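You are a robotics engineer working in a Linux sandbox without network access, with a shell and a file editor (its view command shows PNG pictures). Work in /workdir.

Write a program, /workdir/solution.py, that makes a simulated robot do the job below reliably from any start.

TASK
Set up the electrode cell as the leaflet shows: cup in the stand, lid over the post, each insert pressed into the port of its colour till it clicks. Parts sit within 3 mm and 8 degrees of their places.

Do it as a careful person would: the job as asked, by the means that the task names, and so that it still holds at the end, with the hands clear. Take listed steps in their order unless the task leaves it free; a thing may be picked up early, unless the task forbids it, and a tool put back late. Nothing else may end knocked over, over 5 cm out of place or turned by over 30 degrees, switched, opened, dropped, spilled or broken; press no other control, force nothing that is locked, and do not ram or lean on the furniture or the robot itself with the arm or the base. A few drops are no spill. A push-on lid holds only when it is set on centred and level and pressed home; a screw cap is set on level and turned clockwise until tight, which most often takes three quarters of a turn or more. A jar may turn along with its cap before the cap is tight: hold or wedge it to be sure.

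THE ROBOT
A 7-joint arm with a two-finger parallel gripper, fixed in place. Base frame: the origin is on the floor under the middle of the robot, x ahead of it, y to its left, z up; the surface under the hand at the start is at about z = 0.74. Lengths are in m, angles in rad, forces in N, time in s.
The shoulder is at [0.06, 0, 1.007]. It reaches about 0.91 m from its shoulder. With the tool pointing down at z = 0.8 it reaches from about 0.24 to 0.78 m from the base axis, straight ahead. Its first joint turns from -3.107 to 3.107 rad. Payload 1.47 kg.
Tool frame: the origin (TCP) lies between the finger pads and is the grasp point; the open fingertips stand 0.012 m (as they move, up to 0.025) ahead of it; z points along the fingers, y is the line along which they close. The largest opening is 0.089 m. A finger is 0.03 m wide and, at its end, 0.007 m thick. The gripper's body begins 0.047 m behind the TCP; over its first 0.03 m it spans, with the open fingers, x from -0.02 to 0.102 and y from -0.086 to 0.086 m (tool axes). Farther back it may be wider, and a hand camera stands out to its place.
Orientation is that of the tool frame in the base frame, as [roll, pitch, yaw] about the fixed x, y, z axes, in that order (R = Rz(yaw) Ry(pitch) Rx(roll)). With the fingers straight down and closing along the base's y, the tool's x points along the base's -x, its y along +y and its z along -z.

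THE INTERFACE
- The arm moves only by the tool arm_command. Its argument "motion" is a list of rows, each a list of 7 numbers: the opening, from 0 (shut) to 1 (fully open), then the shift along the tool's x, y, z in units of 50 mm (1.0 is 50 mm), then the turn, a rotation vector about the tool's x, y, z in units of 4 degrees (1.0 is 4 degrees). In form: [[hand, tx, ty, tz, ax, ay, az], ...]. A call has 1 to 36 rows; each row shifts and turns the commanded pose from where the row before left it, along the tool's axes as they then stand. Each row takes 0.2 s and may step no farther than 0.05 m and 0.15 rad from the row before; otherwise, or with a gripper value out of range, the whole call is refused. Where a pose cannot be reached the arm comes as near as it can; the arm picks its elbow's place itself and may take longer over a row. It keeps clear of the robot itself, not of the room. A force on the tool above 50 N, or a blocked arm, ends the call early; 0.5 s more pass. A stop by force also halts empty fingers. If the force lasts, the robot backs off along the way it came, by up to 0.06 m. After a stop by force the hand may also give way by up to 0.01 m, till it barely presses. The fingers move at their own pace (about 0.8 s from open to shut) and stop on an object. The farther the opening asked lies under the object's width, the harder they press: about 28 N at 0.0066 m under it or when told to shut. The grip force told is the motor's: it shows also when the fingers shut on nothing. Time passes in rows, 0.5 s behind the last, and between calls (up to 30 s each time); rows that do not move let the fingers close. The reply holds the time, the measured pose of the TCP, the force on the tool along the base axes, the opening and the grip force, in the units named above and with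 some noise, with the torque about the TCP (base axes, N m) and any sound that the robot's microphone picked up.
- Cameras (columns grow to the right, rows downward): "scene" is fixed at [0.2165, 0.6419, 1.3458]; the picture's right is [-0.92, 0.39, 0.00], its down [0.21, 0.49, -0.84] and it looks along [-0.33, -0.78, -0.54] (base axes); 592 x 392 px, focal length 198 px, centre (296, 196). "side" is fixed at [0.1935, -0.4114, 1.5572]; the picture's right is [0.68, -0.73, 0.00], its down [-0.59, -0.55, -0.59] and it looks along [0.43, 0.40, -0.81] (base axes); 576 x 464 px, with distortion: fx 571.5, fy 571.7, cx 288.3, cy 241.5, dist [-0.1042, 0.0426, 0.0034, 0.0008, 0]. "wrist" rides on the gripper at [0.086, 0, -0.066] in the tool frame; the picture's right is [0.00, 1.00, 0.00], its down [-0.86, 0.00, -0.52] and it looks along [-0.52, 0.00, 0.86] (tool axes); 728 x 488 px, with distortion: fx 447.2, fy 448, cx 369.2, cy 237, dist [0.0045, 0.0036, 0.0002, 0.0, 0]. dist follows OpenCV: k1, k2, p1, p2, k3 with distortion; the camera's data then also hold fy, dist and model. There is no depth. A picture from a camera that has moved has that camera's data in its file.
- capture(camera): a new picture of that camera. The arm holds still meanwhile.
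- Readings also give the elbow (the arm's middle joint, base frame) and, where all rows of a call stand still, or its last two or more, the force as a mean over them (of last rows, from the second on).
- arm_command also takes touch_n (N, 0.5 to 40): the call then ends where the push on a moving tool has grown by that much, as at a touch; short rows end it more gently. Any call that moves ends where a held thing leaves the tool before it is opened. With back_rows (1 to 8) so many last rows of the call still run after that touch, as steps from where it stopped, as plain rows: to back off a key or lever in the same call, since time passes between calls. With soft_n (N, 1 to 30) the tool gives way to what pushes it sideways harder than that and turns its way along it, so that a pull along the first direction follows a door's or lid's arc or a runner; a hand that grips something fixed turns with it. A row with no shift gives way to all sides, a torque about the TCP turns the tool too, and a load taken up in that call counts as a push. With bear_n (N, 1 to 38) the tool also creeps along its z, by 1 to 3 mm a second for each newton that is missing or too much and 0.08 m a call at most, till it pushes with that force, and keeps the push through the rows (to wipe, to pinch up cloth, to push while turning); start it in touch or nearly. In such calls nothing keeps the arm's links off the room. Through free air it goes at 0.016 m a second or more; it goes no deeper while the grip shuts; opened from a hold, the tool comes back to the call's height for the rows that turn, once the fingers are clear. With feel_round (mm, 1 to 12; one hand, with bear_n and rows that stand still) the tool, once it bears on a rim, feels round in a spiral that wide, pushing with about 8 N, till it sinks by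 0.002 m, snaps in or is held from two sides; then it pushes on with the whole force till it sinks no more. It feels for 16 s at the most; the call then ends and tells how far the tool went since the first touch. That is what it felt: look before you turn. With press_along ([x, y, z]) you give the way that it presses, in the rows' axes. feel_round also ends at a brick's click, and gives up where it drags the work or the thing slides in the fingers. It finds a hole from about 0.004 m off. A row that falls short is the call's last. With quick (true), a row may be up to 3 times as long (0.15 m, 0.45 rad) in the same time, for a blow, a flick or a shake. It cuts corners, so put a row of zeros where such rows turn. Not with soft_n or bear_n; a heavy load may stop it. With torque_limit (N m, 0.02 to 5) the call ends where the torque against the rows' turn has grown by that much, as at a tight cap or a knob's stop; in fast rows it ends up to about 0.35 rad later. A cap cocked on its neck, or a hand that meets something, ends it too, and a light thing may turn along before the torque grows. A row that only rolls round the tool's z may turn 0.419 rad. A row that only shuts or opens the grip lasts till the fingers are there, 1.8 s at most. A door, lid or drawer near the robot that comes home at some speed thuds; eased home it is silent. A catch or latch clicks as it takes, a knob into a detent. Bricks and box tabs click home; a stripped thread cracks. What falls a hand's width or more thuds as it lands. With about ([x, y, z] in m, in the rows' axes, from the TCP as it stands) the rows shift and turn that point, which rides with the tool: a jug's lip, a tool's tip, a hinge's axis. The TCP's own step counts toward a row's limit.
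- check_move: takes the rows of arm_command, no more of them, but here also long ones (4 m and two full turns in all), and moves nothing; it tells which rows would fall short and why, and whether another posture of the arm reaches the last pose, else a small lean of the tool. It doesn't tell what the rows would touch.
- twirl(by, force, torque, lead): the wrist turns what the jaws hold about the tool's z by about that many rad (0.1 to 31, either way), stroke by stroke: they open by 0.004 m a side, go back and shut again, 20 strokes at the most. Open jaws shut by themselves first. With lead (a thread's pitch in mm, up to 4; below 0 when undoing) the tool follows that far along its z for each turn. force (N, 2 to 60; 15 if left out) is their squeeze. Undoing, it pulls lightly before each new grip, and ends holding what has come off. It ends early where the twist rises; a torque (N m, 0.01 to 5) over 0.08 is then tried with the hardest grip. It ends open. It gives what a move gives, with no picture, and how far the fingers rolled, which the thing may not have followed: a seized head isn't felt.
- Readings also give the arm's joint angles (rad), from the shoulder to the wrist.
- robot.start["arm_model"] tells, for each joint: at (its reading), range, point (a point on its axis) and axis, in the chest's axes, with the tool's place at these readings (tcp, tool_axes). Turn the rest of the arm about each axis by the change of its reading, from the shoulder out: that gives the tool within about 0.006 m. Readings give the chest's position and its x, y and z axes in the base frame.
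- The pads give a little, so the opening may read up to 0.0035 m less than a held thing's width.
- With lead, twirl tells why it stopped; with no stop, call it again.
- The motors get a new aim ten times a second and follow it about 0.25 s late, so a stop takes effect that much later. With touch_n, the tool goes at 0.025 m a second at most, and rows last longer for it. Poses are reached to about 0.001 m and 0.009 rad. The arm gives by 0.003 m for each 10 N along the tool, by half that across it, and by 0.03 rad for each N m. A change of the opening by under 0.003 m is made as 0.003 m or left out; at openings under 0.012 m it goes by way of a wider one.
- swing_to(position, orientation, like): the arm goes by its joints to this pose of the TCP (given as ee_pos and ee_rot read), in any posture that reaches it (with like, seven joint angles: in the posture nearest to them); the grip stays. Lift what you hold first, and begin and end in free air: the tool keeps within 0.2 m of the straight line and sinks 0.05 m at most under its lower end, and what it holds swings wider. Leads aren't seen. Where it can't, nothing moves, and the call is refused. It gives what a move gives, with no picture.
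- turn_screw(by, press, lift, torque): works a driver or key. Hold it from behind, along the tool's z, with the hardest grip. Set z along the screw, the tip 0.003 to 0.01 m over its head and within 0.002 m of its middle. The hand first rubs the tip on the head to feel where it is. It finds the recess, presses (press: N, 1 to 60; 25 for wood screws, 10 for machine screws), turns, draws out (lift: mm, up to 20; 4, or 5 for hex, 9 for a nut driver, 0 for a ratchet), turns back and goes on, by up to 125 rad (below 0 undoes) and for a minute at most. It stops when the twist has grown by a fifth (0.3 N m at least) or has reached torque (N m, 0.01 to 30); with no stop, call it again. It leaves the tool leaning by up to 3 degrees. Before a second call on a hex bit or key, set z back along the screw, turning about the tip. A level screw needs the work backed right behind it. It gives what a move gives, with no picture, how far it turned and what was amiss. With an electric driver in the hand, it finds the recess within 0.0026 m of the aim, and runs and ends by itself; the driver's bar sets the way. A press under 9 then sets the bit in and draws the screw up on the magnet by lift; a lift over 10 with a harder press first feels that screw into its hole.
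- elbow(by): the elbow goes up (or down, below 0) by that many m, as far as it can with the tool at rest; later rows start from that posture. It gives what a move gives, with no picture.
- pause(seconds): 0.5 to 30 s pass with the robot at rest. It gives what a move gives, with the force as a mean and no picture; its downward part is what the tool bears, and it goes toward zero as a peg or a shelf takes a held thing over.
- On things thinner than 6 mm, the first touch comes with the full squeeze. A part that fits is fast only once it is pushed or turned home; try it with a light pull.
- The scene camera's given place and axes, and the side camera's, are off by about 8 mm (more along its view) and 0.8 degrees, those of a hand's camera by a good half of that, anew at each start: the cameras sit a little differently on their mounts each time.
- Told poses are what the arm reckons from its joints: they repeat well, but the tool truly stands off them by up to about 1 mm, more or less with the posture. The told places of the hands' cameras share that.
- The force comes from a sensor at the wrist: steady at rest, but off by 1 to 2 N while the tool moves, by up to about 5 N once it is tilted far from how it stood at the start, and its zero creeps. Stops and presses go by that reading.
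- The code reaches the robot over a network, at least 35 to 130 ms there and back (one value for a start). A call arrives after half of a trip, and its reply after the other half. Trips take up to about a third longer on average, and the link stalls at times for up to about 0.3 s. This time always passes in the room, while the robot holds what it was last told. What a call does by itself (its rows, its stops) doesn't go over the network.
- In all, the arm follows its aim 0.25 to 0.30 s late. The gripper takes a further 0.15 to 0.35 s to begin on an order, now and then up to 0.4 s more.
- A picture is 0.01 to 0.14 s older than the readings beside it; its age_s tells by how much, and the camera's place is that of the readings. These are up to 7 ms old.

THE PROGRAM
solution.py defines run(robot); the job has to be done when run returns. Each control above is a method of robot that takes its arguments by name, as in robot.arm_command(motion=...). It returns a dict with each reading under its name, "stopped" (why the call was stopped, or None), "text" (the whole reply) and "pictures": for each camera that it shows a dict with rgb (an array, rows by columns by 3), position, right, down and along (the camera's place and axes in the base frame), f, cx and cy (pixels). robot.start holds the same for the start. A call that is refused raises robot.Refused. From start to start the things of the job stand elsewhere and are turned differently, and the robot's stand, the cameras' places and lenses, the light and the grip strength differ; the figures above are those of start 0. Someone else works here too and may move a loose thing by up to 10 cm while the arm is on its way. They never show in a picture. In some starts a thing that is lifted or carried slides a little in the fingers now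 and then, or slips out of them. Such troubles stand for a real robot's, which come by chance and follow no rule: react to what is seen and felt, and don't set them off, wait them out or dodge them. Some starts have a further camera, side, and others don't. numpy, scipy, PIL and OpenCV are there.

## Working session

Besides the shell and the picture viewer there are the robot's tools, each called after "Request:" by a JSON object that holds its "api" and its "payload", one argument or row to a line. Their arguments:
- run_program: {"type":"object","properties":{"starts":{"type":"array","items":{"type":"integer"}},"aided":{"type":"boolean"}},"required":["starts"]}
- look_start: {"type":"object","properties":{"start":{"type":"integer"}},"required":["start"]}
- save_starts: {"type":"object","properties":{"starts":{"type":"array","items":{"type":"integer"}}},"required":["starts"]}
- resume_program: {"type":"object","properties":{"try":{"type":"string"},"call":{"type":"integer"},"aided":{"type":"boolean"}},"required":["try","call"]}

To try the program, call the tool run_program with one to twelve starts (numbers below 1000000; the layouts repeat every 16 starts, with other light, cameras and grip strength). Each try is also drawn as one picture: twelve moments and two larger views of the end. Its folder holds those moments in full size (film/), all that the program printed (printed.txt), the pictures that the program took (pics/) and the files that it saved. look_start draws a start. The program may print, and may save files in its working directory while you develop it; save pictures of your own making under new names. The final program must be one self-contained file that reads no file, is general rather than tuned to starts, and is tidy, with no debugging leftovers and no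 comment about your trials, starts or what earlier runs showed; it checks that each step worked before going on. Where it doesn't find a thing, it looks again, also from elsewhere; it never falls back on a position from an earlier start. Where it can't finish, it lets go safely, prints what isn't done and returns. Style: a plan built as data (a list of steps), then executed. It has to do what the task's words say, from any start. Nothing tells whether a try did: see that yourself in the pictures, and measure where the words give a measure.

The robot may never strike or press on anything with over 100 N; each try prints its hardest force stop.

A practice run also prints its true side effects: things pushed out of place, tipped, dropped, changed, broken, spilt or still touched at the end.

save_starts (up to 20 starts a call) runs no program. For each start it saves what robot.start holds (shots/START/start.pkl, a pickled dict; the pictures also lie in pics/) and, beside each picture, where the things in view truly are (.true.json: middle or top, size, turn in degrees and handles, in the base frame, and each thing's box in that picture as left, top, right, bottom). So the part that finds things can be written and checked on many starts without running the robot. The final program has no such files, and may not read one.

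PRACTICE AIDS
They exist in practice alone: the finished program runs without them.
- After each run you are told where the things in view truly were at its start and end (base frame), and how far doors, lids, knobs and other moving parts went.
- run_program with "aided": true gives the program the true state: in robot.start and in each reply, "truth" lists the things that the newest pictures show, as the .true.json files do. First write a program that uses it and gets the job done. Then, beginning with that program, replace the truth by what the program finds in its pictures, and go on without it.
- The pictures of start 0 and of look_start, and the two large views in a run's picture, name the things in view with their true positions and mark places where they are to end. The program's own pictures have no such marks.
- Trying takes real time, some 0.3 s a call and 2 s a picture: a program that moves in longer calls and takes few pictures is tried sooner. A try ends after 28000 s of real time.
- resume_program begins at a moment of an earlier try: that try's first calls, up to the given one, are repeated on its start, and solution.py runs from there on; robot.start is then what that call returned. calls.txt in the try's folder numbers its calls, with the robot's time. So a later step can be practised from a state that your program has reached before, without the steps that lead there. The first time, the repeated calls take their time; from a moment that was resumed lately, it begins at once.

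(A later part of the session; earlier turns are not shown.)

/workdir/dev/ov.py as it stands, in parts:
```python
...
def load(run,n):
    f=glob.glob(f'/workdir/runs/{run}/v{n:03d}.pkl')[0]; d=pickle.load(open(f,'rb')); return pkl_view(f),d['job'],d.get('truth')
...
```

Request:
{"api": "run_program", "payload": {
  "starts": [301,317,306,322,302,311],
  "aided": true
}}

```text
start 301: the program ran to its end; ended at 290 s after 160 calls; force stops 6, the hardest at 65 N; side effects: none; picture: runs/027_start301/film.png
truly, at the start (base frame, m): cell stand middle [0.531, 0.015, 0.797], turned -108.0 degrees; glass cell cup middle [0.623, 0.297, 0.78], turned 116.0 degrees; cell lid middle [0.557, 0.197, 0.757], turned 28.0 degrees; port stopper middle [0.567, -0.327, 0.816], turned -73.0 degrees; gas inlet tube middle [0.556, -0.292, 0.803], turned -73.0 degrees; counter electrode middle [0.545, -0.258, 0.812], turned -73.0 degrees; reference electrode middle [0.535, -0.224, 0.819], turned -73.0 degrees; working electrode middle [0.524, -0.189, 0.827], turned -73.0 degrees; electrode holder middle [0.545, -0.258, 0.778], turned -73.0 degrees; cell leaflet middle [0.789, -0.003, 0.873], turned -82.0 degrees
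truly, at the end (base frame, m): cell stand middle [0.531, 0.015, 0.797], turned -108.0 degrees; glass cell cup middle [0.526, 0.016, 0.797], turned 117.0 degrees; cell lid middle [0.538, 0.012, 0.834], turned -108.0 degrees; port stopper middle [0.594, -0.022, 0.747], turned 3.0 degrees; gas inlet tube middle [0.556, -0.292, 0.803], turned -73.0 degrees; counter electrode middle [0.545, -0.258, 0.812], turned -73.0 degrees; reference electrode middle [0.535, -0.224, 0.819], turned -73.0 degrees; working electrode middle [0.524, -0.189, 0.827], turned -73.0 degrees; cell leaflet middle [0.862, -0.027, 0.873], turned -90.0 degrees; blue scrub top middle [0.797, -0.382, 0.788], its own corners (two of the hem, then the upper outer ends) [[0.703, -0.391, 0.747], [0.807, -0.363, 0.746], [0.716, -0.512, 0.756], [0.728, -0.323, 0.745]], the middle of its top edge [0.907, -0.415, 0.749], 12% lying open; electrode holder middle [0.545, -0.258, 0.778], turned -73.0 degrees; cell parts board middle [0.535, 0.217, 0.744], turned -100.0 degrees; laundry basket middle [0.805, -0.405, 0.785], turned -90.0 degrees
#102 black insert in its port: practice drop
#120 black insert in its port: the hand was stopped on its way: stopped in row 4: the held thing left the tool; the commanded pose is now the measured one
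#131 black insert in its port: the hand was stopped on its way: stopped in row 13: the force on the tool passed its limit at 50 N (the readings are from after the stop); the commanded pose is now the measured one
#135 black insert in its port: the hand was stopped on its way: stopped in row 2: the force on the tool passed its limit at 65 N (the readings are from after the stop); the commanded pose is now the measured one
#138 black insert in its port: something is in the hand's way
#142 black insert in its port: the hand was stopped on its way: stopped in row 3: the held thing left the tool; the commanded pose is now the measured one
#146 black insert in its port: the hand was stopped on its way: stopped in row 3: the force on the tool passed its limit at 56 N (the readings are from after the stop); the commanded pose is now the measured one
#150 black insert in its port: the hand was stopped on its way: stopped in row 2: the force on the tool passed its limit at 60 N (the readings are from after the stop); the commanded pose is now the measured one
#154 black insert in its port: the hand was stopped on its way: stopped in row 2: the force on the tool passed its limit at 58 N (the readings are from after the stop); the commanded pose is now the measured one
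#158 black insert in its port: the hand was stopped on its way: stopped in row 2: the force on the tool passed its limit at 55 N (the readings are from after the stop); the commanded pose is now the measured one
#158 not done: black insert in its port; black insert clicked home

start 317: the program ran to its end; ended at 381 s after 194 calls; force stops 0; side effects: none; picture: runs/027_start317/film.png
truly, at the start (base frame, m): cell stand middle [0.531, 0.015, 0.797], turned -108.0 degrees; glass cell cup middle [0.623, 0.297, 0.78], turned 116.0 degrees; cell lid middle [0.557, 0.197, 0.757], turned 28.0 degrees; port stopper middle [0.567, -0.327, 0.816], turned -73.0 degrees; gas inlet tube middle [0.556, -0.292, 0.803], turned -73.0 degrees; counter electrode middle [0.545, -0.258, 0.812], turned -73.0 degrees; reference electrode middle [0.535, -0.224, 0.819], turned -73.0 degrees; working electrode middle [0.524, -0.189, 0.827], turned -73.0 degrees; electrode holder middle [0.545, -0.258, 0.778], turned -73.0 degrees; cell parts board middle [0.535, 0.217, 0.744], turned -100.0 degrees
truly, at the end (base frame, m): cell stand middle [0.531, 0.015, 0.797], turned -108.0 degrees; glass cell cup middle [0.526, 0.016, 0.797], turned 117.0 degrees; cell lid middle [0.538, 0.012, 0.834], turned -108.0 degrees; port stopper middle [0.511, 0.021, 0.844], turned 175.0 degrees; gas inlet tube middle [0.556, -0.292, 0.803], turned -73.0 degrees; counter electrode middle [0.545, -0.258, 0.812], turned -73.0 degrees; reference electrode middle [0.535, -0.224, 0.819], turned -73.0 degrees; working electrode middle [0.524, -0.189, 0.827], turned -73.0 degrees; cell parts board middle [0.535, 0.217, 0.744], turned -100.0 degrees; electrode holder middle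 [0.545, -0.258, 0.778], turned -73.0 degrees; cell leaflet middle [0.854, -0.012, 0.873], turned -94.0 degrees
#101 black insert in its port: practice drop
#107 black insert in its port: the hand did not get to its place

start 306: the program ran to its end; ended at 392 s after 220 calls; force stops 0; side effects: none; picture: runs/027_start306/film.png
truly, at the start (base frame, m): cell stand middle [0.561, 0.141, 0.797], turned 9.0 degrees; glass cell cup middle [0.585, 0.444, 0.783], turned 18.0 degrees; cell lid middle [0.618, 0.287, 0.757], turned -86.0 degrees; port stopper middle [0.568, -0.184, 0.816], turned -75.0 degrees; gas inlet tube middle [0.559, -0.149, 0.803], turned -75.0 degrees; counter electrode middle [0.55, -0.115, 0.812], turned -75.0 degrees; reference electrode middle [0.541, -0.08, 0.819], turned -75.0 degrees; working electrode middle [0.532, -0.045, 0.827], turned -75.0 degrees; electrode holder middle [0.55, -0.115, 0.778], turned -75.0 degrees
truly, at the end (base frame, m): cell stand middle [0.561, 0.141, 0.797], turned 9.0 degrees; glass cell cup middle [0.561, 0.136, 0.797], turned 79.0 degrees; cell lid middle [0.559, 0.148, 0.834], turned 9.0 degrees; port stopper middle [0.563, 0.12, 0.844], turned -169.0 degrees; gas inlet tube middle [0.558, -0.15, 0.803], turned -75.0 degrees; counter electrode middle [0.55, -0.115, 0.812], turned -75.0 degrees; reference electrode middle [0.541, -0.08, 0.819], turned -75.0 degrees; working electrode middle [0.531, -0.045, 0.827], turned -75.0 degrees; cell leaflet middle [0.817, 0.213, 0.873], turned -97.0 degrees; electrode holder middle [0.55, -0.115, 0.778], turned -75.0 degrees; cell parts board middle [0.56, 0.359, 0.744], turned -88.0 degrees; blue scrub top middle [0.805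, -0.233, 0.788], its own corners (two of the hem, then the upper outer ends) [[0.711, -0.24, 0.747], [0.817, -0.215, 0.746], [0.722, -0.361, 0.756], [0.738, -0.172, 0.745]], the middle of its top edge [0.915, -0.268, 0.749], 12% lying open
#103 black insert in its port: practice drop

start 322: the program ran to its end; ended at 393 s after 226 calls; force stops 0; side effects: none; picture: runs/027_start322/film.png
truly, at the start (base frame, m): cell stand middle [0.561, 0.141, 0.797], turned 9.0 degrees; glass cell cup middle [0.585, 0.444, 0.783], turned 18.0 degrees; cell lid middle [0.618, 0.287, 0.757], turned -86.0 degrees; port stopper middle [0.568, -0.184, 0.816], turned -75.0 degrees; gas inlet tube middle [0.559, -0.149, 0.803], turned -75.0 degrees; counter electrode middle [0.55, -0.115, 0.812], turned -75.0 degrees; reference electrode middle [0.541, -0.08, 0.819], turned -75.0 degrees; working electrode middle [0.532, -0.045, 0.827], turned -75.0 degrees; cell parts board middle [0.56, 0.359, 0.744], turned -88.0 degrees
truly, at the end (base frame, m): cell stand middle [0.561, 0.141, 0.797], turned 9.0 degrees; glass cell cup middle [0.561, 0.136, 0.797], turned 78.0 degrees; cell lid middle [0.559, 0.149, 0.834], turned 9.0 degrees; port stopper middle [0.564, 0.121, 0.844], turned 92.0 degrees; gas inlet tube middle [0.559, -0.149, 0.803], turned -75.0 degrees; counter electrode middle [0.55, -0.115, 0.812], turned -75.0 degrees; reference electrode middle [0.541, -0.08, 0.819], turned -75.0 degrees; working electrode middle [0.532, -0.045, 0.827], turned -75.0 degrees; cell leaflet middle [0.817, 0.213, 0.873], turned -97.0 degrees; electrode holder middle [0.55, -0.115, 0.778], turned -75.0 degrees; cell parts board middle [0.56, 0.359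, 0.744], turned -88.0 degrees; blue scrub top middle [0.808, -0.234, 0.788], its own corners (two of the hem, then the upper outer ends) [[0.714, -0.24, 0.747], [0.82, -0.216, 0.746], [0.724, -0.361, 0.756], [0.741, -0.173, 0.745]], the middle of its top edge [0.918, -0.27, 0.749], 12% lying open
#103 black insert in its port: practice drop

start 302: the program ran to its end; ended at 817 s after 403 calls; force stops 0; side effects: none; picture: runs/027_start302/film.png
truly, at the start (base frame, m): cell stand middle [0.691, 0.036, 0.797], turned -144.0 degrees; glass cell cup middle [0.779, 0.202, 0.781], turned -5.0 degrees; cell lid middle [0.646, 0.194, 0.755], turned -171.0 degrees; port stopper middle [0.699, -0.259, 0.816], turned -105.0 degrees; gas inlet tube middle [0.708, -0.224, 0.803], turned -105.0 degrees; counter electrode middle [0.718, -0.189, 0.812], turned -105.0 degrees; reference electrode middle [0.727, -0.155, 0.819], turned -105.0 degrees; working electrode middle [0.737, -0.12, 0.827], turned -105.0 degrees
truly, at the end (base frame, m): cell stand middle [0.691, 0.036, 0.797], turned -144.0 degrees; glass cell cup middle [0.688, 0.04, 0.797], turned -37.0 degrees; cell lid middle [0.696, 0.03, 0.834], turned -145.0 degrees; port stopper middle [0.709, 0.082, 0.769], turned 84.0 degrees; gas inlet tube middle [0.708, -0.224, 0.803], turned -105.0 degrees; counter electrode middle [0.718, -0.189, 0.812], turned -105.0 degrees; reference electrode middle [0.727, -0.155, 0.819], turned -105.0 degrees; working electrode middle [0.737, -0.12, 0.827], turned -105.0 degrees; cell parts board middle [0.716, 0.24, 0.744], turned -96.0 degrees; electrode holder middle [0.718, -0.189, 0.778], turned -105.0 degrees; cell leaflet middle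 [0.962, 0.109, 0.873], turned -92.0 degrees
#104 black insert in its port: practice drop
#126 black insert in its port: the fingers did not close on the black
#161 black insert in its port: the hand met something on its way to the black
#194 black insert in its port: the hand met something on its way to the black
#227 black insert in its port: the hand met something on its way to the black
#261 black insert in its port: the hand met something on its way to the black
#296 black insert in its port: the hand met something on its way to the black
#332 black insert in its port: the hand met something on its way to the black
#368 black insert in its port: the hand met something on its way to the black
#402 black insert in its port: the hand met something on its way to the black
#402 not done: black insert in its port; black insert clicked home

start 311: the program ran to its end; ended at 409 s after 213 calls; force stops 0; side effects: none; picture: runs/027_start311/film.png
truly, at the start (base frame, m): cell stand middle [0.676, 0.168, 0.797], turned 76.0 degrees; glass cell cup middle [0.653, 0.424, 0.783], turned 60.0 degrees; cell lid middle [0.555, 0.398, 0.757], turned -17.0 degrees; port stopper middle [0.627, -0.152, 0.816], turned -80.0 degrees; gas inlet tube middle [0.621, -0.117, 0.803], turned -80.0 degrees; counter electrode middle [0.615, -0.081, 0.812], turned -80.0 degrees; reference electrode middle [0.609, -0.046, 0.819], turned -80.0 degrees; working electrode middle [0.602, -0.01, 0.827], turned -80.0 degrees; cell parts board middle [0.601, 0.385, 0.744], turned -96.0 degrees
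truly, at the end (base frame, m): cell stand middle [0.676, 0.168, 0.797], turned 76.0 degrees; glass cell cup middle [0.68, 0.166, 0.797], turned 30.0 degrees; cell lid middle [0.668, 0.169, 0.834], turned 75.0 degrees; port stopper middle [0.695, 0.162, 0.844], turned 117.0 degrees; gas inlet tube middle [0.625, -0.119, 0.803], turned 135.0 degrees; counter electrode middle [0.618, -0.084, 0.812], turned -114.0 degrees; reference electrode middle [0.611, -0.049, 0.819], turned -47.0 degrees; working electrode middle [0.604, -0.013, 0.827], turned -117.0 degrees; cell leaflet middle [0.875, 0.162, 0.873], turned -92.0 degrees; electrode holder middle [0.618, -0.084, 0.778], turned -79.0 degrees; cell parts board middle [0.601, 0.385, 0.744], turned -96.0 degrees; blue scrub top middle [0.847, -0.232, 0.788], its own corners (two of the hem, then the upper outer ends) [[0.753, -0.241, 0.747], [0.857, -0.213, 0.746], [0.766, -0.362, 0.756], [0.778, -0.173, 0.745]], the middle of its top edge [0.957, -0.265, 0.749], 12% lying open
#104 black insert in its port: practice drop
#156 black insert in its port: the hand was stopped on its way: out of reach
#165 black insert in its port: the hand did not get to its place
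```

```bash
cd /workdir; cp old/solution_021.py solution.py; awk '/DROP/{on=1} on' runs/027_start301/notes.txt | grep -v "track\|slid" | sed -E "s/the commanded p.*//; s/black insert in its port: //; s/ j7 \S+//; s/ t[0-9.]+ arm_c//; s/\(the readings.*//" | cut -c1-150 | head -52; echo; grep -B6 -A10 "DROP" runs/027_start317/notes.txt | grep -v track | sed -E "s/the commanded p.*//; s/ j7 \S+//; s/ t[0-9.]+ arm_c//" | cut -c1-140
```

```text
#102 DROP (0.69 0.10 0.79)
#102 >>> practice drop
  .103 4  p[0.6771, 0.0966, 0.8898] F[-0.45, -0.04, 0.28] w0.0295 g0.0 
#104 search black None
  .105 7  p[0.6394, 0.087, 1.0711] F[-0.6, -0.01, 0.44] w0.0295 g0.1 
  .106 3  p[0.6395, 0.0869, 1.071] F[-0.25, 0.05, 0.14] w0.0295 g0.0 
  .107 3  p[0.6397, 0.0869, 1.0707] F[-0.34, 0.09, 0.34] w0.0884 g0.0 
#108 search black [663.1 72.4 748.7] h-60.5 z[0.493 -0.870] s1.00/94
  .109 3  p[0.6397, 0.0868, 1.0707] F[-0.34, 0.15, 0.38] w0.0301 g0.1 
  .110 12  p[0.6672, 0.0652, 0.9642] F[-0.29, -0.15, 0.2] w0.0301 g0.1 
  .111 32 ['touch_n=8'] p[0.6665, 0.0641, 0.8173] F[-0.07, -0.15, 0.33] w0.0301 g0.1 
  .112 3  p[0.6674, 0.0652, 0.8182] F[-0.21, -0.14, 0.25] w0.0301 g0.0 
#113 approach ['black'] (-1.34 0.75 -3.40) 1.601 [666.1 65.9 764.8] h119.6 z[0.016 -0.027] (0.12 1.20 0.79) 0.358
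  .114 3  p[0.6662, 0.0658, 0.8149] F[-0.15, 0.07, 0.24] w0.0301 g0.0 
  .115 24 ['touch_n=3'] p[0.6663, 0.0661, 0.7705] F[-0.3, 0.2, 0.2] w0.0301 g0.1 {'stopped in row 17': 'the force on the tool changed by as much as wa
#115 floor black True 6.976 (-0.30 0.20 0.20)
  .116 3  p[0.6665, 0.0662, 0.7724] F[-0.29, -0.04, 0.19] w0.0301 g0.1 
  .117 3  p[0.6665, 0.0662, 0.7724] F[-0.29, -0.04, 0.21] w0.0115 g28.1 
  .118 7  p[0.6659, 0.0661, 0.8121] F[-0.34, -0.17, 0.03] w0.0115 g27.7 
#118 load black 0.160
  .119 6  p[0.6669, 0.0661, 0.9072] F[-0.42, 0.04, 0.44] w0.0115 g27.6 
  .120 19  p[0.6034, 0.1154, 0.9071] F[-0.2, -0.1, 0.2] w0.0 g21.7 {'heard': 'thud', 'stopped in row 4': 'the held thing left the tool; 
#120 >>> the hand was stopped on its way: stopped in row 4: the held thing left the tool; 
  .121 4  p[0.6041, 0.1154, 0.9471] F[-0.33, 0.02, 0.36] w0.0 g21.8 
#122 search black None
  .123 12  p[0.5663, 0.1032, 1.0699] F[-0.39, -0.01, 0.43] w0.0 g22.0 
  .124 3  p[0.5662, 0.1043, 1.071] F[-0.42, 0.12, 0.26] w0.0 g21.6 
  .125 3  p[0.5664, 0.1045, 1.0699] F[-0.44, -0.06, 0.27] w0.0887 g0.1 
#126 search black None
  .127 13  p[0.6164, 0.2538, 1.0422] F[-0.37, 0.1, 0.33] w0.0887 g0.0 
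  .128 3  p[0.6162, 0.2546, 1.042] F[-0.26, 0.0, 0.2] w0.0887 g0.0 
#129 search black [837.1 -11.4 815.5] h-0.0 z[0.000 0.000] s0.90/30
  .130 3  p[0.6162, 0.2547, 1.0421] F[-0.25, 0.05, 0.25] w0.0367 g0.1 
  .131 14  p[0.8134, 0.009, 0.9089] F[-0.4, -0.1, 0.3] w0.0367 g0.0 {'stopped in row 13': 'the force on the tool passed its limit at 50 N 
#131 >>> the hand was stopped on its way: stopped in row 13: the force on the tool passed its limit at 50 N 
  .132 3  p[0.8136, 0.0101, 0.91] F[-0.47, 0.02, 0.27] w0.0367 g0.0 
  .133 3  p[0.8279, -0.0056, 0.908] F[-18.83, 4.94, 11.87] w0.0337 g5.6 
  .134 3  p[0.8279, -0.0071, 0.9086] F[-40.19, 7.32, 25.02] w0.032 g12.6 
  .135 3  p[0.8284, -0.0096, 0.9092] F[-10.8, -1.0, 5.9] w0.0353 g2.0 {'stopped in row 2': 'the force on the tool passed its limit at 65 N 
#135 >>> the hand was stopped on its way: stopped in row 2: the force on the tool passed its limit at 65 N 
  .136 3  p[0.8283, -0.0088, 0.9091] F[-13.06, -0.56, 7.38] w0.0347 g1.5 
  .137 5 ['touch_n=8'] p[0.8282, -0.0088, 0.9094] F[-7.2, -0.2, 3.6] w0.034 g0.1 {'stopped in row 3': 'the force on the tool changed by as much as was
  .138 3  p[0.8282, -0.0088, 0.9094] F[-7.07, -0.23, 3.51] w0.034 g0.0 
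#138 >>> something is in the hand's way
  .139 3  p[0.8282, -0.0088, 0.9094] F[-7.05, -0.2, 3.52] w0.034 g0.0 
  .140 25  p[0.8272, -0.0118, 0.8957] F[-21.83, 2.73, 5.19] w0.0419 g3.2 
  .141 3  p[0.8282, -0.0152, 0.8951] F[-33.9, 1.79, 6.77] w0.05 g7.3 
  .142 3  p[0.8266, -0.0126, 0.8968] F[-43.35, 1.69, 7.34] w0.036 g0.7 {'stopped in row 3': 'the held thing left the tool; 
#142 >>> the hand was stopped on its way: stopped in row 3: the held thing left the tool; 
  .143 3  p[0.8266, -0.0125, 0.8968] F[-9.89, -0.38, 4.61] w0.036 g0.5 
  .144 3  p[0.8267, -0.0128, 0.8965] F[-24.24, 0.43, 7.66] w0.0367 g2.9 
  .145 3  p[0.8275, -0.0147, 0.8965] F[-39.42, -1.2, 9.28] w0.0416 g6.8 

  .96 20  p[0.6779, 0.0982, 0.9538] F[0.14, 0.28, -0.22] w0.0129 g28.1 
  .97 3  p[0.6801, 0.0978, 0.9548] F[-0.09, 0.1, -0.13] w0.0129 g27.3 
  .98 32 ['touch_n=8'] p[0.676, 0.0961, 0.8098] F[-1.5, -0.29, 1.34] w0.0129 g28.0 
  .99 3  p[0.6762, 0.0976, 0.8076] F[-1.38, 0.2, 1.19] w0.0129 g27.9 
  .100 3  p[0.6765, 0.0975, 0.8077] F[-0.12, 0.27, -0.05] w0.0297 g0.1 
  .101 4  p[0.6772, 0.0975, 0.8479] F[-0.02, -0.15, -0.24] w0.0297 g0.0 
#101 DROP (0.69 0.10 0.79)
#101 >>> black insert in its port: practice drop
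  .102 4  p[0.6771, 0.0976, 0.8881] F[-0.08, 0.14, -0.27] w0.0297 g0.2 
#103 search black [823.2 84.0 815.5] h-0.0 z[0.000 0.000] s0.93/46
  .104 3  p[0.677, 0.0976, 0.8879] F[0.07, 0.06, -0.37] w0.0369 g0.1 
  .105 6  p[0.8162, 0.084, 0.8942] F[-3.33, 0.0, 0.88] w0.0369 g0.2 
  .106 3  p[0.8165, 0.0842, 0.8947] F[-5.96, -0.4, -0.35] w0.0369 g0.4 
  .107 3  p[0.8198, 0.0836, 0.9011] F[-1.95, 0.13, -0.14] w0.0369 g0.0 
#107 >>> black insert in its port: the hand did not get to its place
  .108 4  p[0.8179, 0.0841, 0.9671] F[-0.04, -0.09, -0.05] w0.0369 g0.1 
  .109 3  p[0.8191, 0.0836, 0.9691] F[0.09, -0.01, 0.01] w0.0369 g0.0 
```

```bash
cd /workdir; python3 - <<'E'
import pickle,glob,cv2,numpy as np
ims=[]
for k,lo,n in ((301,100,8),(317,100,4)):
    fs=[f for f in sorted(glob.glob(f'runs/027_start{k}/v*.pkl')) if int(f[-7:-4])>=lo][:n]
    for f in fs:
        d=pickle.load(open(f,'rb')); im=cv2.resize(cv2.imdecode(d['rgb'],1)[...,::-1].copy(),(364,244),interpolation=cv2.INTER_AREA)
        lf=[t['centre'] for t in d['truth'] or [] if t['name']=='cell leaflet']
        cv2.putText(im,f'{k} {f[-7:-4]} {lf[0][:2] if lf else ""}',(3,14),0,.5,(0,0,255),1); ims.append(im)
while len(ims)%4: ims.append(ims[0]*0)
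cv2.imwrite('/tmp/a.png',np.vstack([np.hstack(ims[i:i+4]) for i in range(0,len(ims),4)]))
E
```

```text
(no output)
```

View /tmp/a.png

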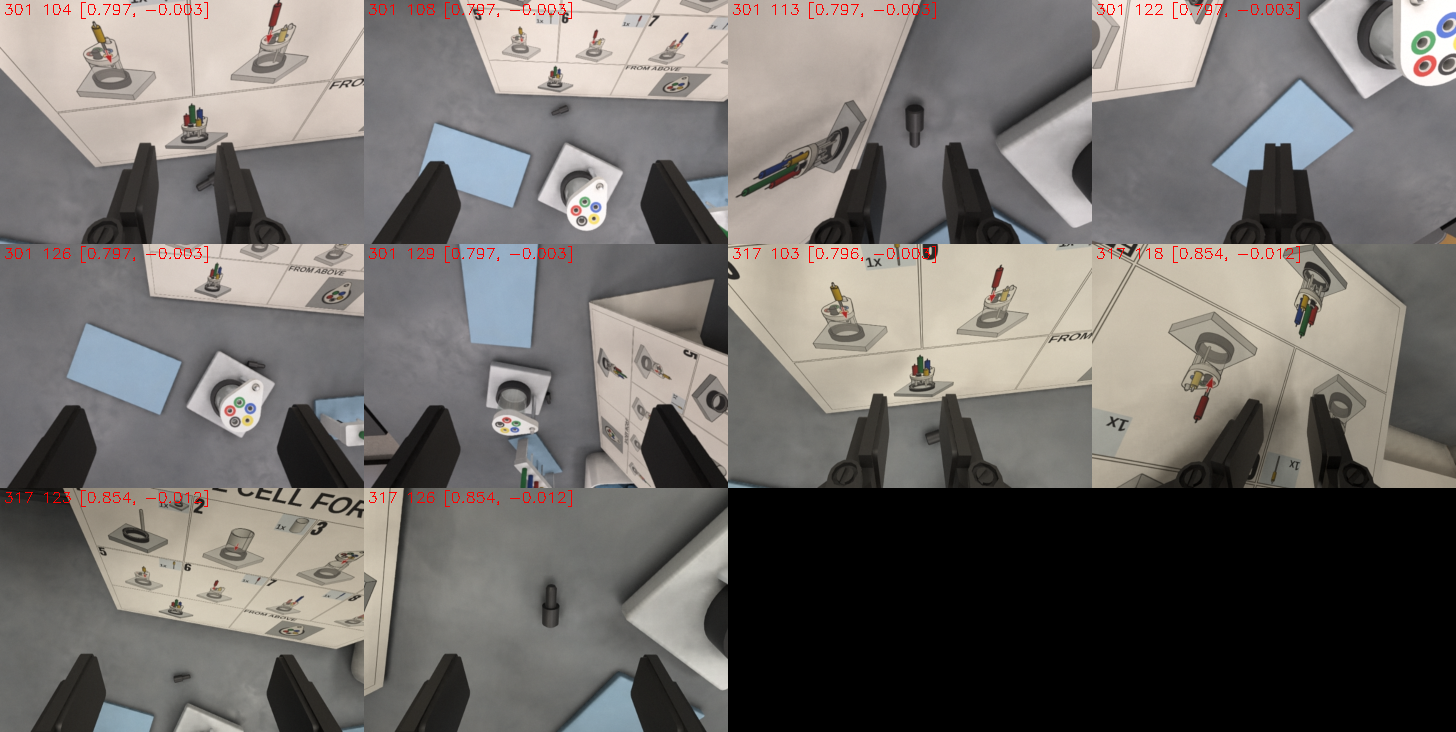

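```bash
cd /workdir && ls && wc -l src/*.py && cat src/1_geometry.py
```

```text
__pycache__
dev
old
pics
runs
shots
solution.py
src
start0
  178 src/1_geometry.py
  486 src/2_vision.py
  205 src/3_arm.py
  765 src/4_job.py
   65 src/9_dev.py
 1699 total
"""Sets up the electrode cell: cup in the stand, lid over the post, five inserts in their ports.

All seeing is done with the wrist camera: outlines of the known parts are fitted to the edges
in its pictures. Poses are 4x4 matrices in the base frame; lengths are in m.
"""
import copy
import itertools
from collections import namedtuple
from contextlib import suppress
from functools import partial

import cv2
import numpy as np
from scipy.spatial.transform import Rotation

# ---------------------------------------------------------------- the parts

BENCH_Z = 0.74
BOARD_HEIGHT = 0.008

# Stand: origin in the middle of the ring's floor, y toward the post.
PLATE_HALF, PLATE_SHIFT, PLATE_HEIGHT = 0.0593, 0.005, 0.022
RING_OUTER, RING_INNER, RING_HEIGHT = 0.0348, 0.02825, 0.0201
POST_OFFSET, POST_RADIUS, POST_HEIGHT = 0.043, 0.0038, 0.092

# Cup: origin in the middle of the rim.
CUP_RADIUS, CUP_WALL, CUP_BORE, CUP_HEIGHT = 0.0276, 0.0262, 0.0249, 0.070

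# Lid: origin on the top face amid the ports, y toward the hole for the post.
LID_RADIUS, TAB_RADIUS, LID_HEIGHT, LID_FLANGE = 0.029, 0.011, 0.019, 0.0118
PORT_CIRCLE, PORT_RADIUS, POST_HOLE = 0.0155, 0.0083, 0.0046

# Inserts: origin under the head, where it rests on the rack or the lid.
HEAD_RADIUS = 0.0064
RACK_HEIGHT = 0.0755
Insert = namedtuple("Insert", "head stem stem_radius pin port_angle port_bore hue")
INSERTS = {
    "black": Insert(0.016, 0.0153, 0.0040, 0.000, 270, 0.0056, None),
    "yellow": Insert(0.030, 0.064, 0.0025, 0.009, 342, 0.0042, 50),
    "red": Insert(0.044, 0.060, 0.00295, 0.009, 198, 0.0046, 0),
    "blue": Insert(0.058, 0.060, 0.00295, 0.009, 54, 0.0046, 224),
    "green": Insert(0.072, 0.060, 0.0031, 0.009, 126, 0.0048, 135),
}
COLOURS = [name for name, part in INSERTS.items() if part.hue is not None]

# ---------------------------------------------------------------- geometry

X, Y, UP = np.eye(3)


class Trouble(Exception):
    """A step did not go as it should."""


class OutOfReach(Trouble):
    """The arm did not get to a pose."""


def unit(v):
    return v / (np.linalg.norm(v, axis=-1, keepdims=True) + 1e-12)


def wrap(angle):
    return (angle + np.pi) % (2 * np.pi) - np.pi


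def turn(vector):
    return cv2.Rodrigues(np.asarray(vector, float))[0]


def turn_vector(rotation):
    return Rotation.from_matrix(rotation).as_rotvec()


def turn_onto(a, b):
    """The least rotation that takes direction a to direction b."""
    axis = np.cross(a, b)
    return turn(unit(axis) * np.arctan2(np.linalg.norm(axis), a @ b))


def pose(place=(0, 0, 0), rotation=None):
    out = np.eye(4)
    out[:3, 3] = place
    if rotation is not None:
        out[:3, :3] = rotation
    return out


def inverse(frame):
    return pose(-frame[:3, 3] @ frame[:3, :3], frame[:3, :3].T)


def carry(frame, points):
    return np.asarray(points) @ frame[:3, :3].T + frame[:3, 3]


def shifted(frame, by):
    return pose(frame[:3, 3] + by, frame[:3, :3])


def nudged(frame, change):
    """The frame shifted by change[:3] and turned about its origin by change[3:]."""
    return pose(frame[:3, 3] + change[:3], turn(change[3:]) @ frame[:3, :3])


def halfway(a, b):
    return nudged(a, np.concatenate([(b - a)[:3, 3], turn_vector(b[:3, :3] @ a[:3, :3].T)]) / 2)


def distance(a, b):
    return float(np.linalg.norm(a[:3, 3] - b[:3, 3]))


def angle_between(a, b):
    return float(np.linalg.norm(turn_vector(a[:3, :3].T @ b[:3, :3])))


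def tilt(frame):
    return float(np.arccos(np.clip(frame[2, 2], -1, 1)))


def heading(frame):
    """The turn about the vertical, read from the frame's y axis."""
    return float(np.arctan2(-frame[0, 1], frame[1, 1]))


def spun(angle):
    return pose(rotation=turn(angle * UP))


def turned_about(frame, point, vector):
    """The frame turned about a point, by a rotation vector."""
    return pose(point, turn(vector)) @ shifted(frame, -np.asarray(point))


def spoke(angle):
    angle = np.asarray(angle, float)
    return np.stack([np.cos(angle), np.sin(angle), np.zeros_like(angle)], -1)


def box(xs, ys, zs):
    return np.array(list(itertools.product(xs, ys, zs)))


def rod(radius, low, high, centre=(0, 0, 0)):
    """Points on a cylinder along z."""
    rim = radius * spoke(np.linspace(0, 2 * np.pi, 8 + int(600 * radius), endpoint=False)) + centre
    return np.vstack([rim + z * UP for z in np.linspace(low, high, 2 + int((high - low) / 0.012))])


def port(colour):
    return pose(PORT_CIRCLE * spoke(np.radians(INSERTS[colour].port_angle)))


def lying(name):
    """The pose of a fallen part over the level z = 0: on its side, top toward x, or the lid on its top."""
    if name == "lid":
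        return pose(rotation=np.column_stack([-Y, -X, -UP]))
    return pose((CUP_RADIUS if name == "cup" else HEAD_RADIUS) * UP, turn(np.pi / 2 * Y))


def has_fallen(frame):
    return tilt(frame) > 0.9


def fingertip(opening):
    """How far the fingertips stand ahead of the TCP; they swing on 55 mm links."""
    return np.sqrt(0.055 ** 2 - (opening / 2 - 0.009) ** 2) - 0.030


def finger_boxes(opening):
    """The fingers' pads, backs and knuckles as boxes in the tool frame: (x, y, z) ranges."""
    tip, inner = fingertip(opening), opening / 2
    parts = [(0.0155, 0.007, tip - 0.014, tip), (0.0155, 0.012, tip - 0.040, tip - 0.014),
             (0.0185, 0.024, tip - 0.060, tip - 0.036)]
    return [((-half, half), tuple(sorted((side * inner, side * (inner + thick)))), (back, front))
            for side in (-1, 1) for half, thick, back, front in parts]
```

```bash
cd /workdir && cat src/3_arm.py
```

```text
# ---------------------------------------------------------------- the arm

FULL_OPENING = 0.0888
UPPER_ARM, FOREARM, FOREARM_SKEW = 0.2977, 0.3512, 0.2225
WRIST_BACK, WRIST_ASIDE = 0.247, 0.076
Posture = namedtuple("Posture", "spare roll bend")


def hand_axes(yaw, lean=0.0):
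    """Fingers down, the camera's side toward yaw, the fingertips leaning that way by lean."""
    return turn(yaw * UP) @ turn(-lean * Y) @ np.diag([1.0, -1.0, -1.0])


def hand_boxes(opening):
    """The whole hand as boxes in the tool frame: fingers, their links, body, camera and wrist."""
    inner, back = opening / 2, fingertip(opening) - 0.05
    links = [((-0.02, 0.02), span, (-0.05, back)) for span in ((-inner - 0.042, -inner), (inner, inner + 0.042))]
    body = [((-0.022, 0.04), (-0.086, 0.086), (-0.077, -0.047)), ((-0.04, 0.04), (-0.086, 0.086), (-0.2, -0.077))]
    camera, wrist = ((0, 0.104), (-0.045, 0.045), (-0.2, -0.047)), ((-0.05, 0.05), (-0.05, 0.05), (-0.33, -0.12))
    return np.array(finger_boxes(opening) + links + body + [camera, wrist])


def trouble_at(stop):
    kind = OutOfReach if "reach" in stop or "blocked" in stop else Trouble
    return kind(f"the hand was stopped on its way: {stop}")


def clearance(tool, boxes, points):
    """The least distance from the hand to any of these points."""
    if not len(points):
        return 1.0
    local = carry(inverse(tool), points)[:, None]
    outside = np.maximum(boxes[:, :, 0] - local, local - boxes[:, :, 1])
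    return float((np.linalg.norm(np.maximum(outside, 0), axis=2) + np.minimum(outside.max(2), 0)).min())


def lowest(tool, boxes):
    """The height of the hand's lowest corner."""
    return float(tool[2, 3] + (boxes * tool[2, :3, None]).min(2).sum(1).min())


class Arm:
    """Moves the tool to poses in the base frame and keeps the latest readings."""

    def __init__(self, robot):
        self.robot, self.reading = robot, robot.start
        self.shoulder = np.add(robot.start["chest position"], robot.start["arm_model"]["point"][0])
        self.aim, self.hand, self.clicks = self.tool, 1.0, 0
        self.mount = Mount(robot.start["pictures"]["wrist"], self.tool)

    @property
    def tool(self):
        return pose(self.reading["ee_pos"], Rotation.from_euler("xyz", self.reading["ee_rot"]).as_matrix())

    @property
    def opening(self):
        return self.reading["grip_width"]

    @property
    def force(self):
        return np.array(self.reading.get("mean force", self.reading["force"]), float)

    def look(self):
        return View(self.robot.capture(camera="wrist")["pictures"]["wrist"], self.mount, self.tool, self.opening)

    def bearing(self, point):
        return float(np.arctan2(*(point - self.shoulder)[1::-1]))

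    def posture(self, tool):
        """With the elbow up: how much farther the arm could stretch, the last joint's angle, and
        the least angle between hand and forearm while the hand leans over from straight down."""
        along = tool[:3, 2]
        flange = tool[:3, 3] - WRIST_BACK * along - self.shoulder
        forearm, usual = flange, turn_onto(-UP, along) @ spoke(self.bearing(tool[:3, 3]))
        for _ in range(2):
            aside = unit(forearm - (forearm @ along) * along)
            aside *= np.copysign(1, aside @ usual)
            wrist = flange - WRIST_ASIDE * aside
            span = np.linalg.norm(wrist)
            cosine = (span ** 2 + FOREARM ** 2 - UPPER_ARM ** 2) / (2 * span * FOREARM)
            dip = np.arccos(np.clip(cosine, -1, 1)) + FOREARM_SKEW
            forearm = turn(dip * unit(np.cross(UP, wrist))) @ wrist
        roll = np.arctan2(np.cross(aside, tool[:3, 0]) @ along, aside @ tool[:3, 0])
        bend = np.arccos((unit(np.linspace(-UP, along, 6)) @ unit(forearm)).max())
        return Posture(UPPER_ARM + FOREARM - span, roll, bend)

    def strain(self, tool):
        """0 for an easy pose, rising toward the limits of stretch, roll and bend, 1 or more beyond them."""
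        spare, roll, bend = self.posture(tool)
        return max((0.03 - spare) / 0.024, (abs(roll) - 2.3) / 0.5, (0.35 - bend) / 0.2, 0.0)

    def within_reach(self, tool, pivot):
        """The pose, tipped about the pivot as little as the arm's reach and the wrist's bend ask."""
        axis = spoke(self.bearing(pivot) - np.pi / 2)
        for tip in sorted(np.arange(-12, 18) * 0.04, key=abs):
            option = turned_about(tool, pivot, tip * axis)
            spare, _, bend = self.posture(option)
            if spare > 0.015 and bend > 0.3:
                return option
        return tool

    def viewpoint(self, point, yaw, lean, range_):
        """The tool pose that shows the point in mid-picture; yaw is counted from straight outward."""
        axes = hand_axes(self.bearing(point) + yaw, lean)
        focus = carry(self.mount.seat, np.array([0, -0.08, 1]) * range_)
        return self.within_reach(pose(point - axes @ focus, axes), point)

    def raise_elbow(self):
        with suppress(self.robot.Refused):
            self.reading = self.robot.elbow(by=0.2)
        self.aim = self.tool

    def is_wound(self):
        return abs(self.reading["joint angles"][0] - self.bearing(self.tool[:3, 3])) > 1.5

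    def unwind(self):
        """Goes by the joints to the usual posture, high over the bench: elbow up, wrist bent down."""
        with suppress(self.robot.Refused):
            self.reading = self.robot.swing_to(position=[0.45, 0.0, 1.15], orientation=[np.pi, 0.0, 0.0],
                                               like=[0.0, 0.0, 0.0, 1.8, 0.0, 1.3, 0.0])
        self.aim = self.tool

    def rows_to(self, target, step):
        """Rows along the straight line, turning the way round that the last joint allows."""
        start = self.aim
        roll_now = self.reading["joint angles"][6]
        roll_then = np.clip(self.posture(target).roll + wrap(roll_now - self.posture(start).roll) / 2, -np.pi, np.pi)
        wanted = roll_then - roll_now + self.bearing(start[:3, 3]) - self.bearing(target[:3, 3])
        swing = turn_vector(turn_onto(start[:3, 2], target[:3, 2]))
        roll = wanted + wrap(heading(inverse(pose(rotation=turn(swing)) @ start) @ target) - wanted)
        shift = target[:3, 3] - start[:3, 3]
        count = max(1, int(np.ceil(max(np.linalg.norm(shift) / step, np.hypot(roll, np.linalg.norm(swing)) / 0.13))))
        axes = [turn(swing * i / count) @ start[:3, :3] @ turn(roll * UP * i / count) for i in range(count + 1)]
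        return [[self.hand, *(shift @ a / count / 0.05), *(turn_vector(a.T @ b) / np.radians(4))]
                for a, b in zip(axes, axes[1:])]

    def still(self, count):
        return [[self.hand, 0, 0, 0, 0, 0, 0]] * count

    def send(self, rows, **options):
        """Runs the rows; tells why they were stopped, if they were."""
        for first in range(0, len(rows), 36):
            motion = [[float(v) for v in row] for row in rows[first:first + 36]]
            try:
                self.reading = self.robot.arm_command(motion=motion, **options)
            except self.robot.Refused as refusal:
                raise Trouble(f"a move was refused: {refusal}") from refusal
            self.clicks += any(sound in str(self.reading.get("heard")) for sound in ("snap", "click"))
            if self.reading["stopped"] or "out of reach" in self.reading["text"]:
                self.aim = self.tool
                return self.reading["stopped"] or "out of reach"
        return None

    def move(self, target, step=0.04, **options):
        """Moves in a straight line; tells why it did not arrive, if it did not."""
        stop = self.send(self.rows_to(target, step) + self.still(2), **options)
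        if stop is None:
            self.aim = target
        return stop

    def go(self, target, step=0.04):
        """Moves through free air and corrects what is left; it is trouble not to arrive."""
        for _ in range(3):
            stop = self.move(target, step) if self.aim is not target else None
            if stop and "reach" not in stop:
                raise trouble_at(stop)
            if distance(self.tool, target) < 0.0015 and angle_between(self.tool, target) < 0.012:
                self.aim = halfway(target, self.tool)
                return
            self.aim = self.tool
        if distance(self.tool, target) > 0.004 or angle_between(self.tool, target) > 0.03:
            raise OutOfReach("the hand did not get to its place")

    def feel_to(self, target, force, step=0.004):
        """Moves slowly; tells whether it met something on the way."""
        start = self.aim
        stop = self.move(target, step, touch_n=force)
        if stop and "as was asked" not in stop:
            raise trouble_at(stop)
        if stop and angle_between(start, target) < 0.002:
            way = unit(target[:3, 3] - start[:3, 3])
            self.aim = shifted(start, way * ((self.tool[:3, 3] - start[:3, 3]) @ way))
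        return stop is not None

    def press(self, rest, force, depth):
        """Pushes straight down in small steps, without side load, till a click, that force or that depth."""
        start, clicks = self.tool, self.clicks
        for _ in range(40):
            load, drift = self.force - rest, self.tool[:3, 3] - start[:3, 3]
            if self.clicks > clicks or load[2] > force or -drift[2] > depth:
                return
            aside = (0.0002 * load - 0.4 * drift) * (1, 1, 0)
            if self.move(shifted(self.aim, aside - 0.001 * UP)):
                return

    def grip(self, opening):
        self.hand = float(np.clip(opening / FULL_OPENING, 0, 1))
        self.send(self.still(3))

    def release(self, opening):
        """Takes the downward load off the fingers, then opens them."""
        self.move(shifted(self.aim, (self.tool[2, 3] - self.aim[2, 3]) * UP))
        self.grip(opening)
```

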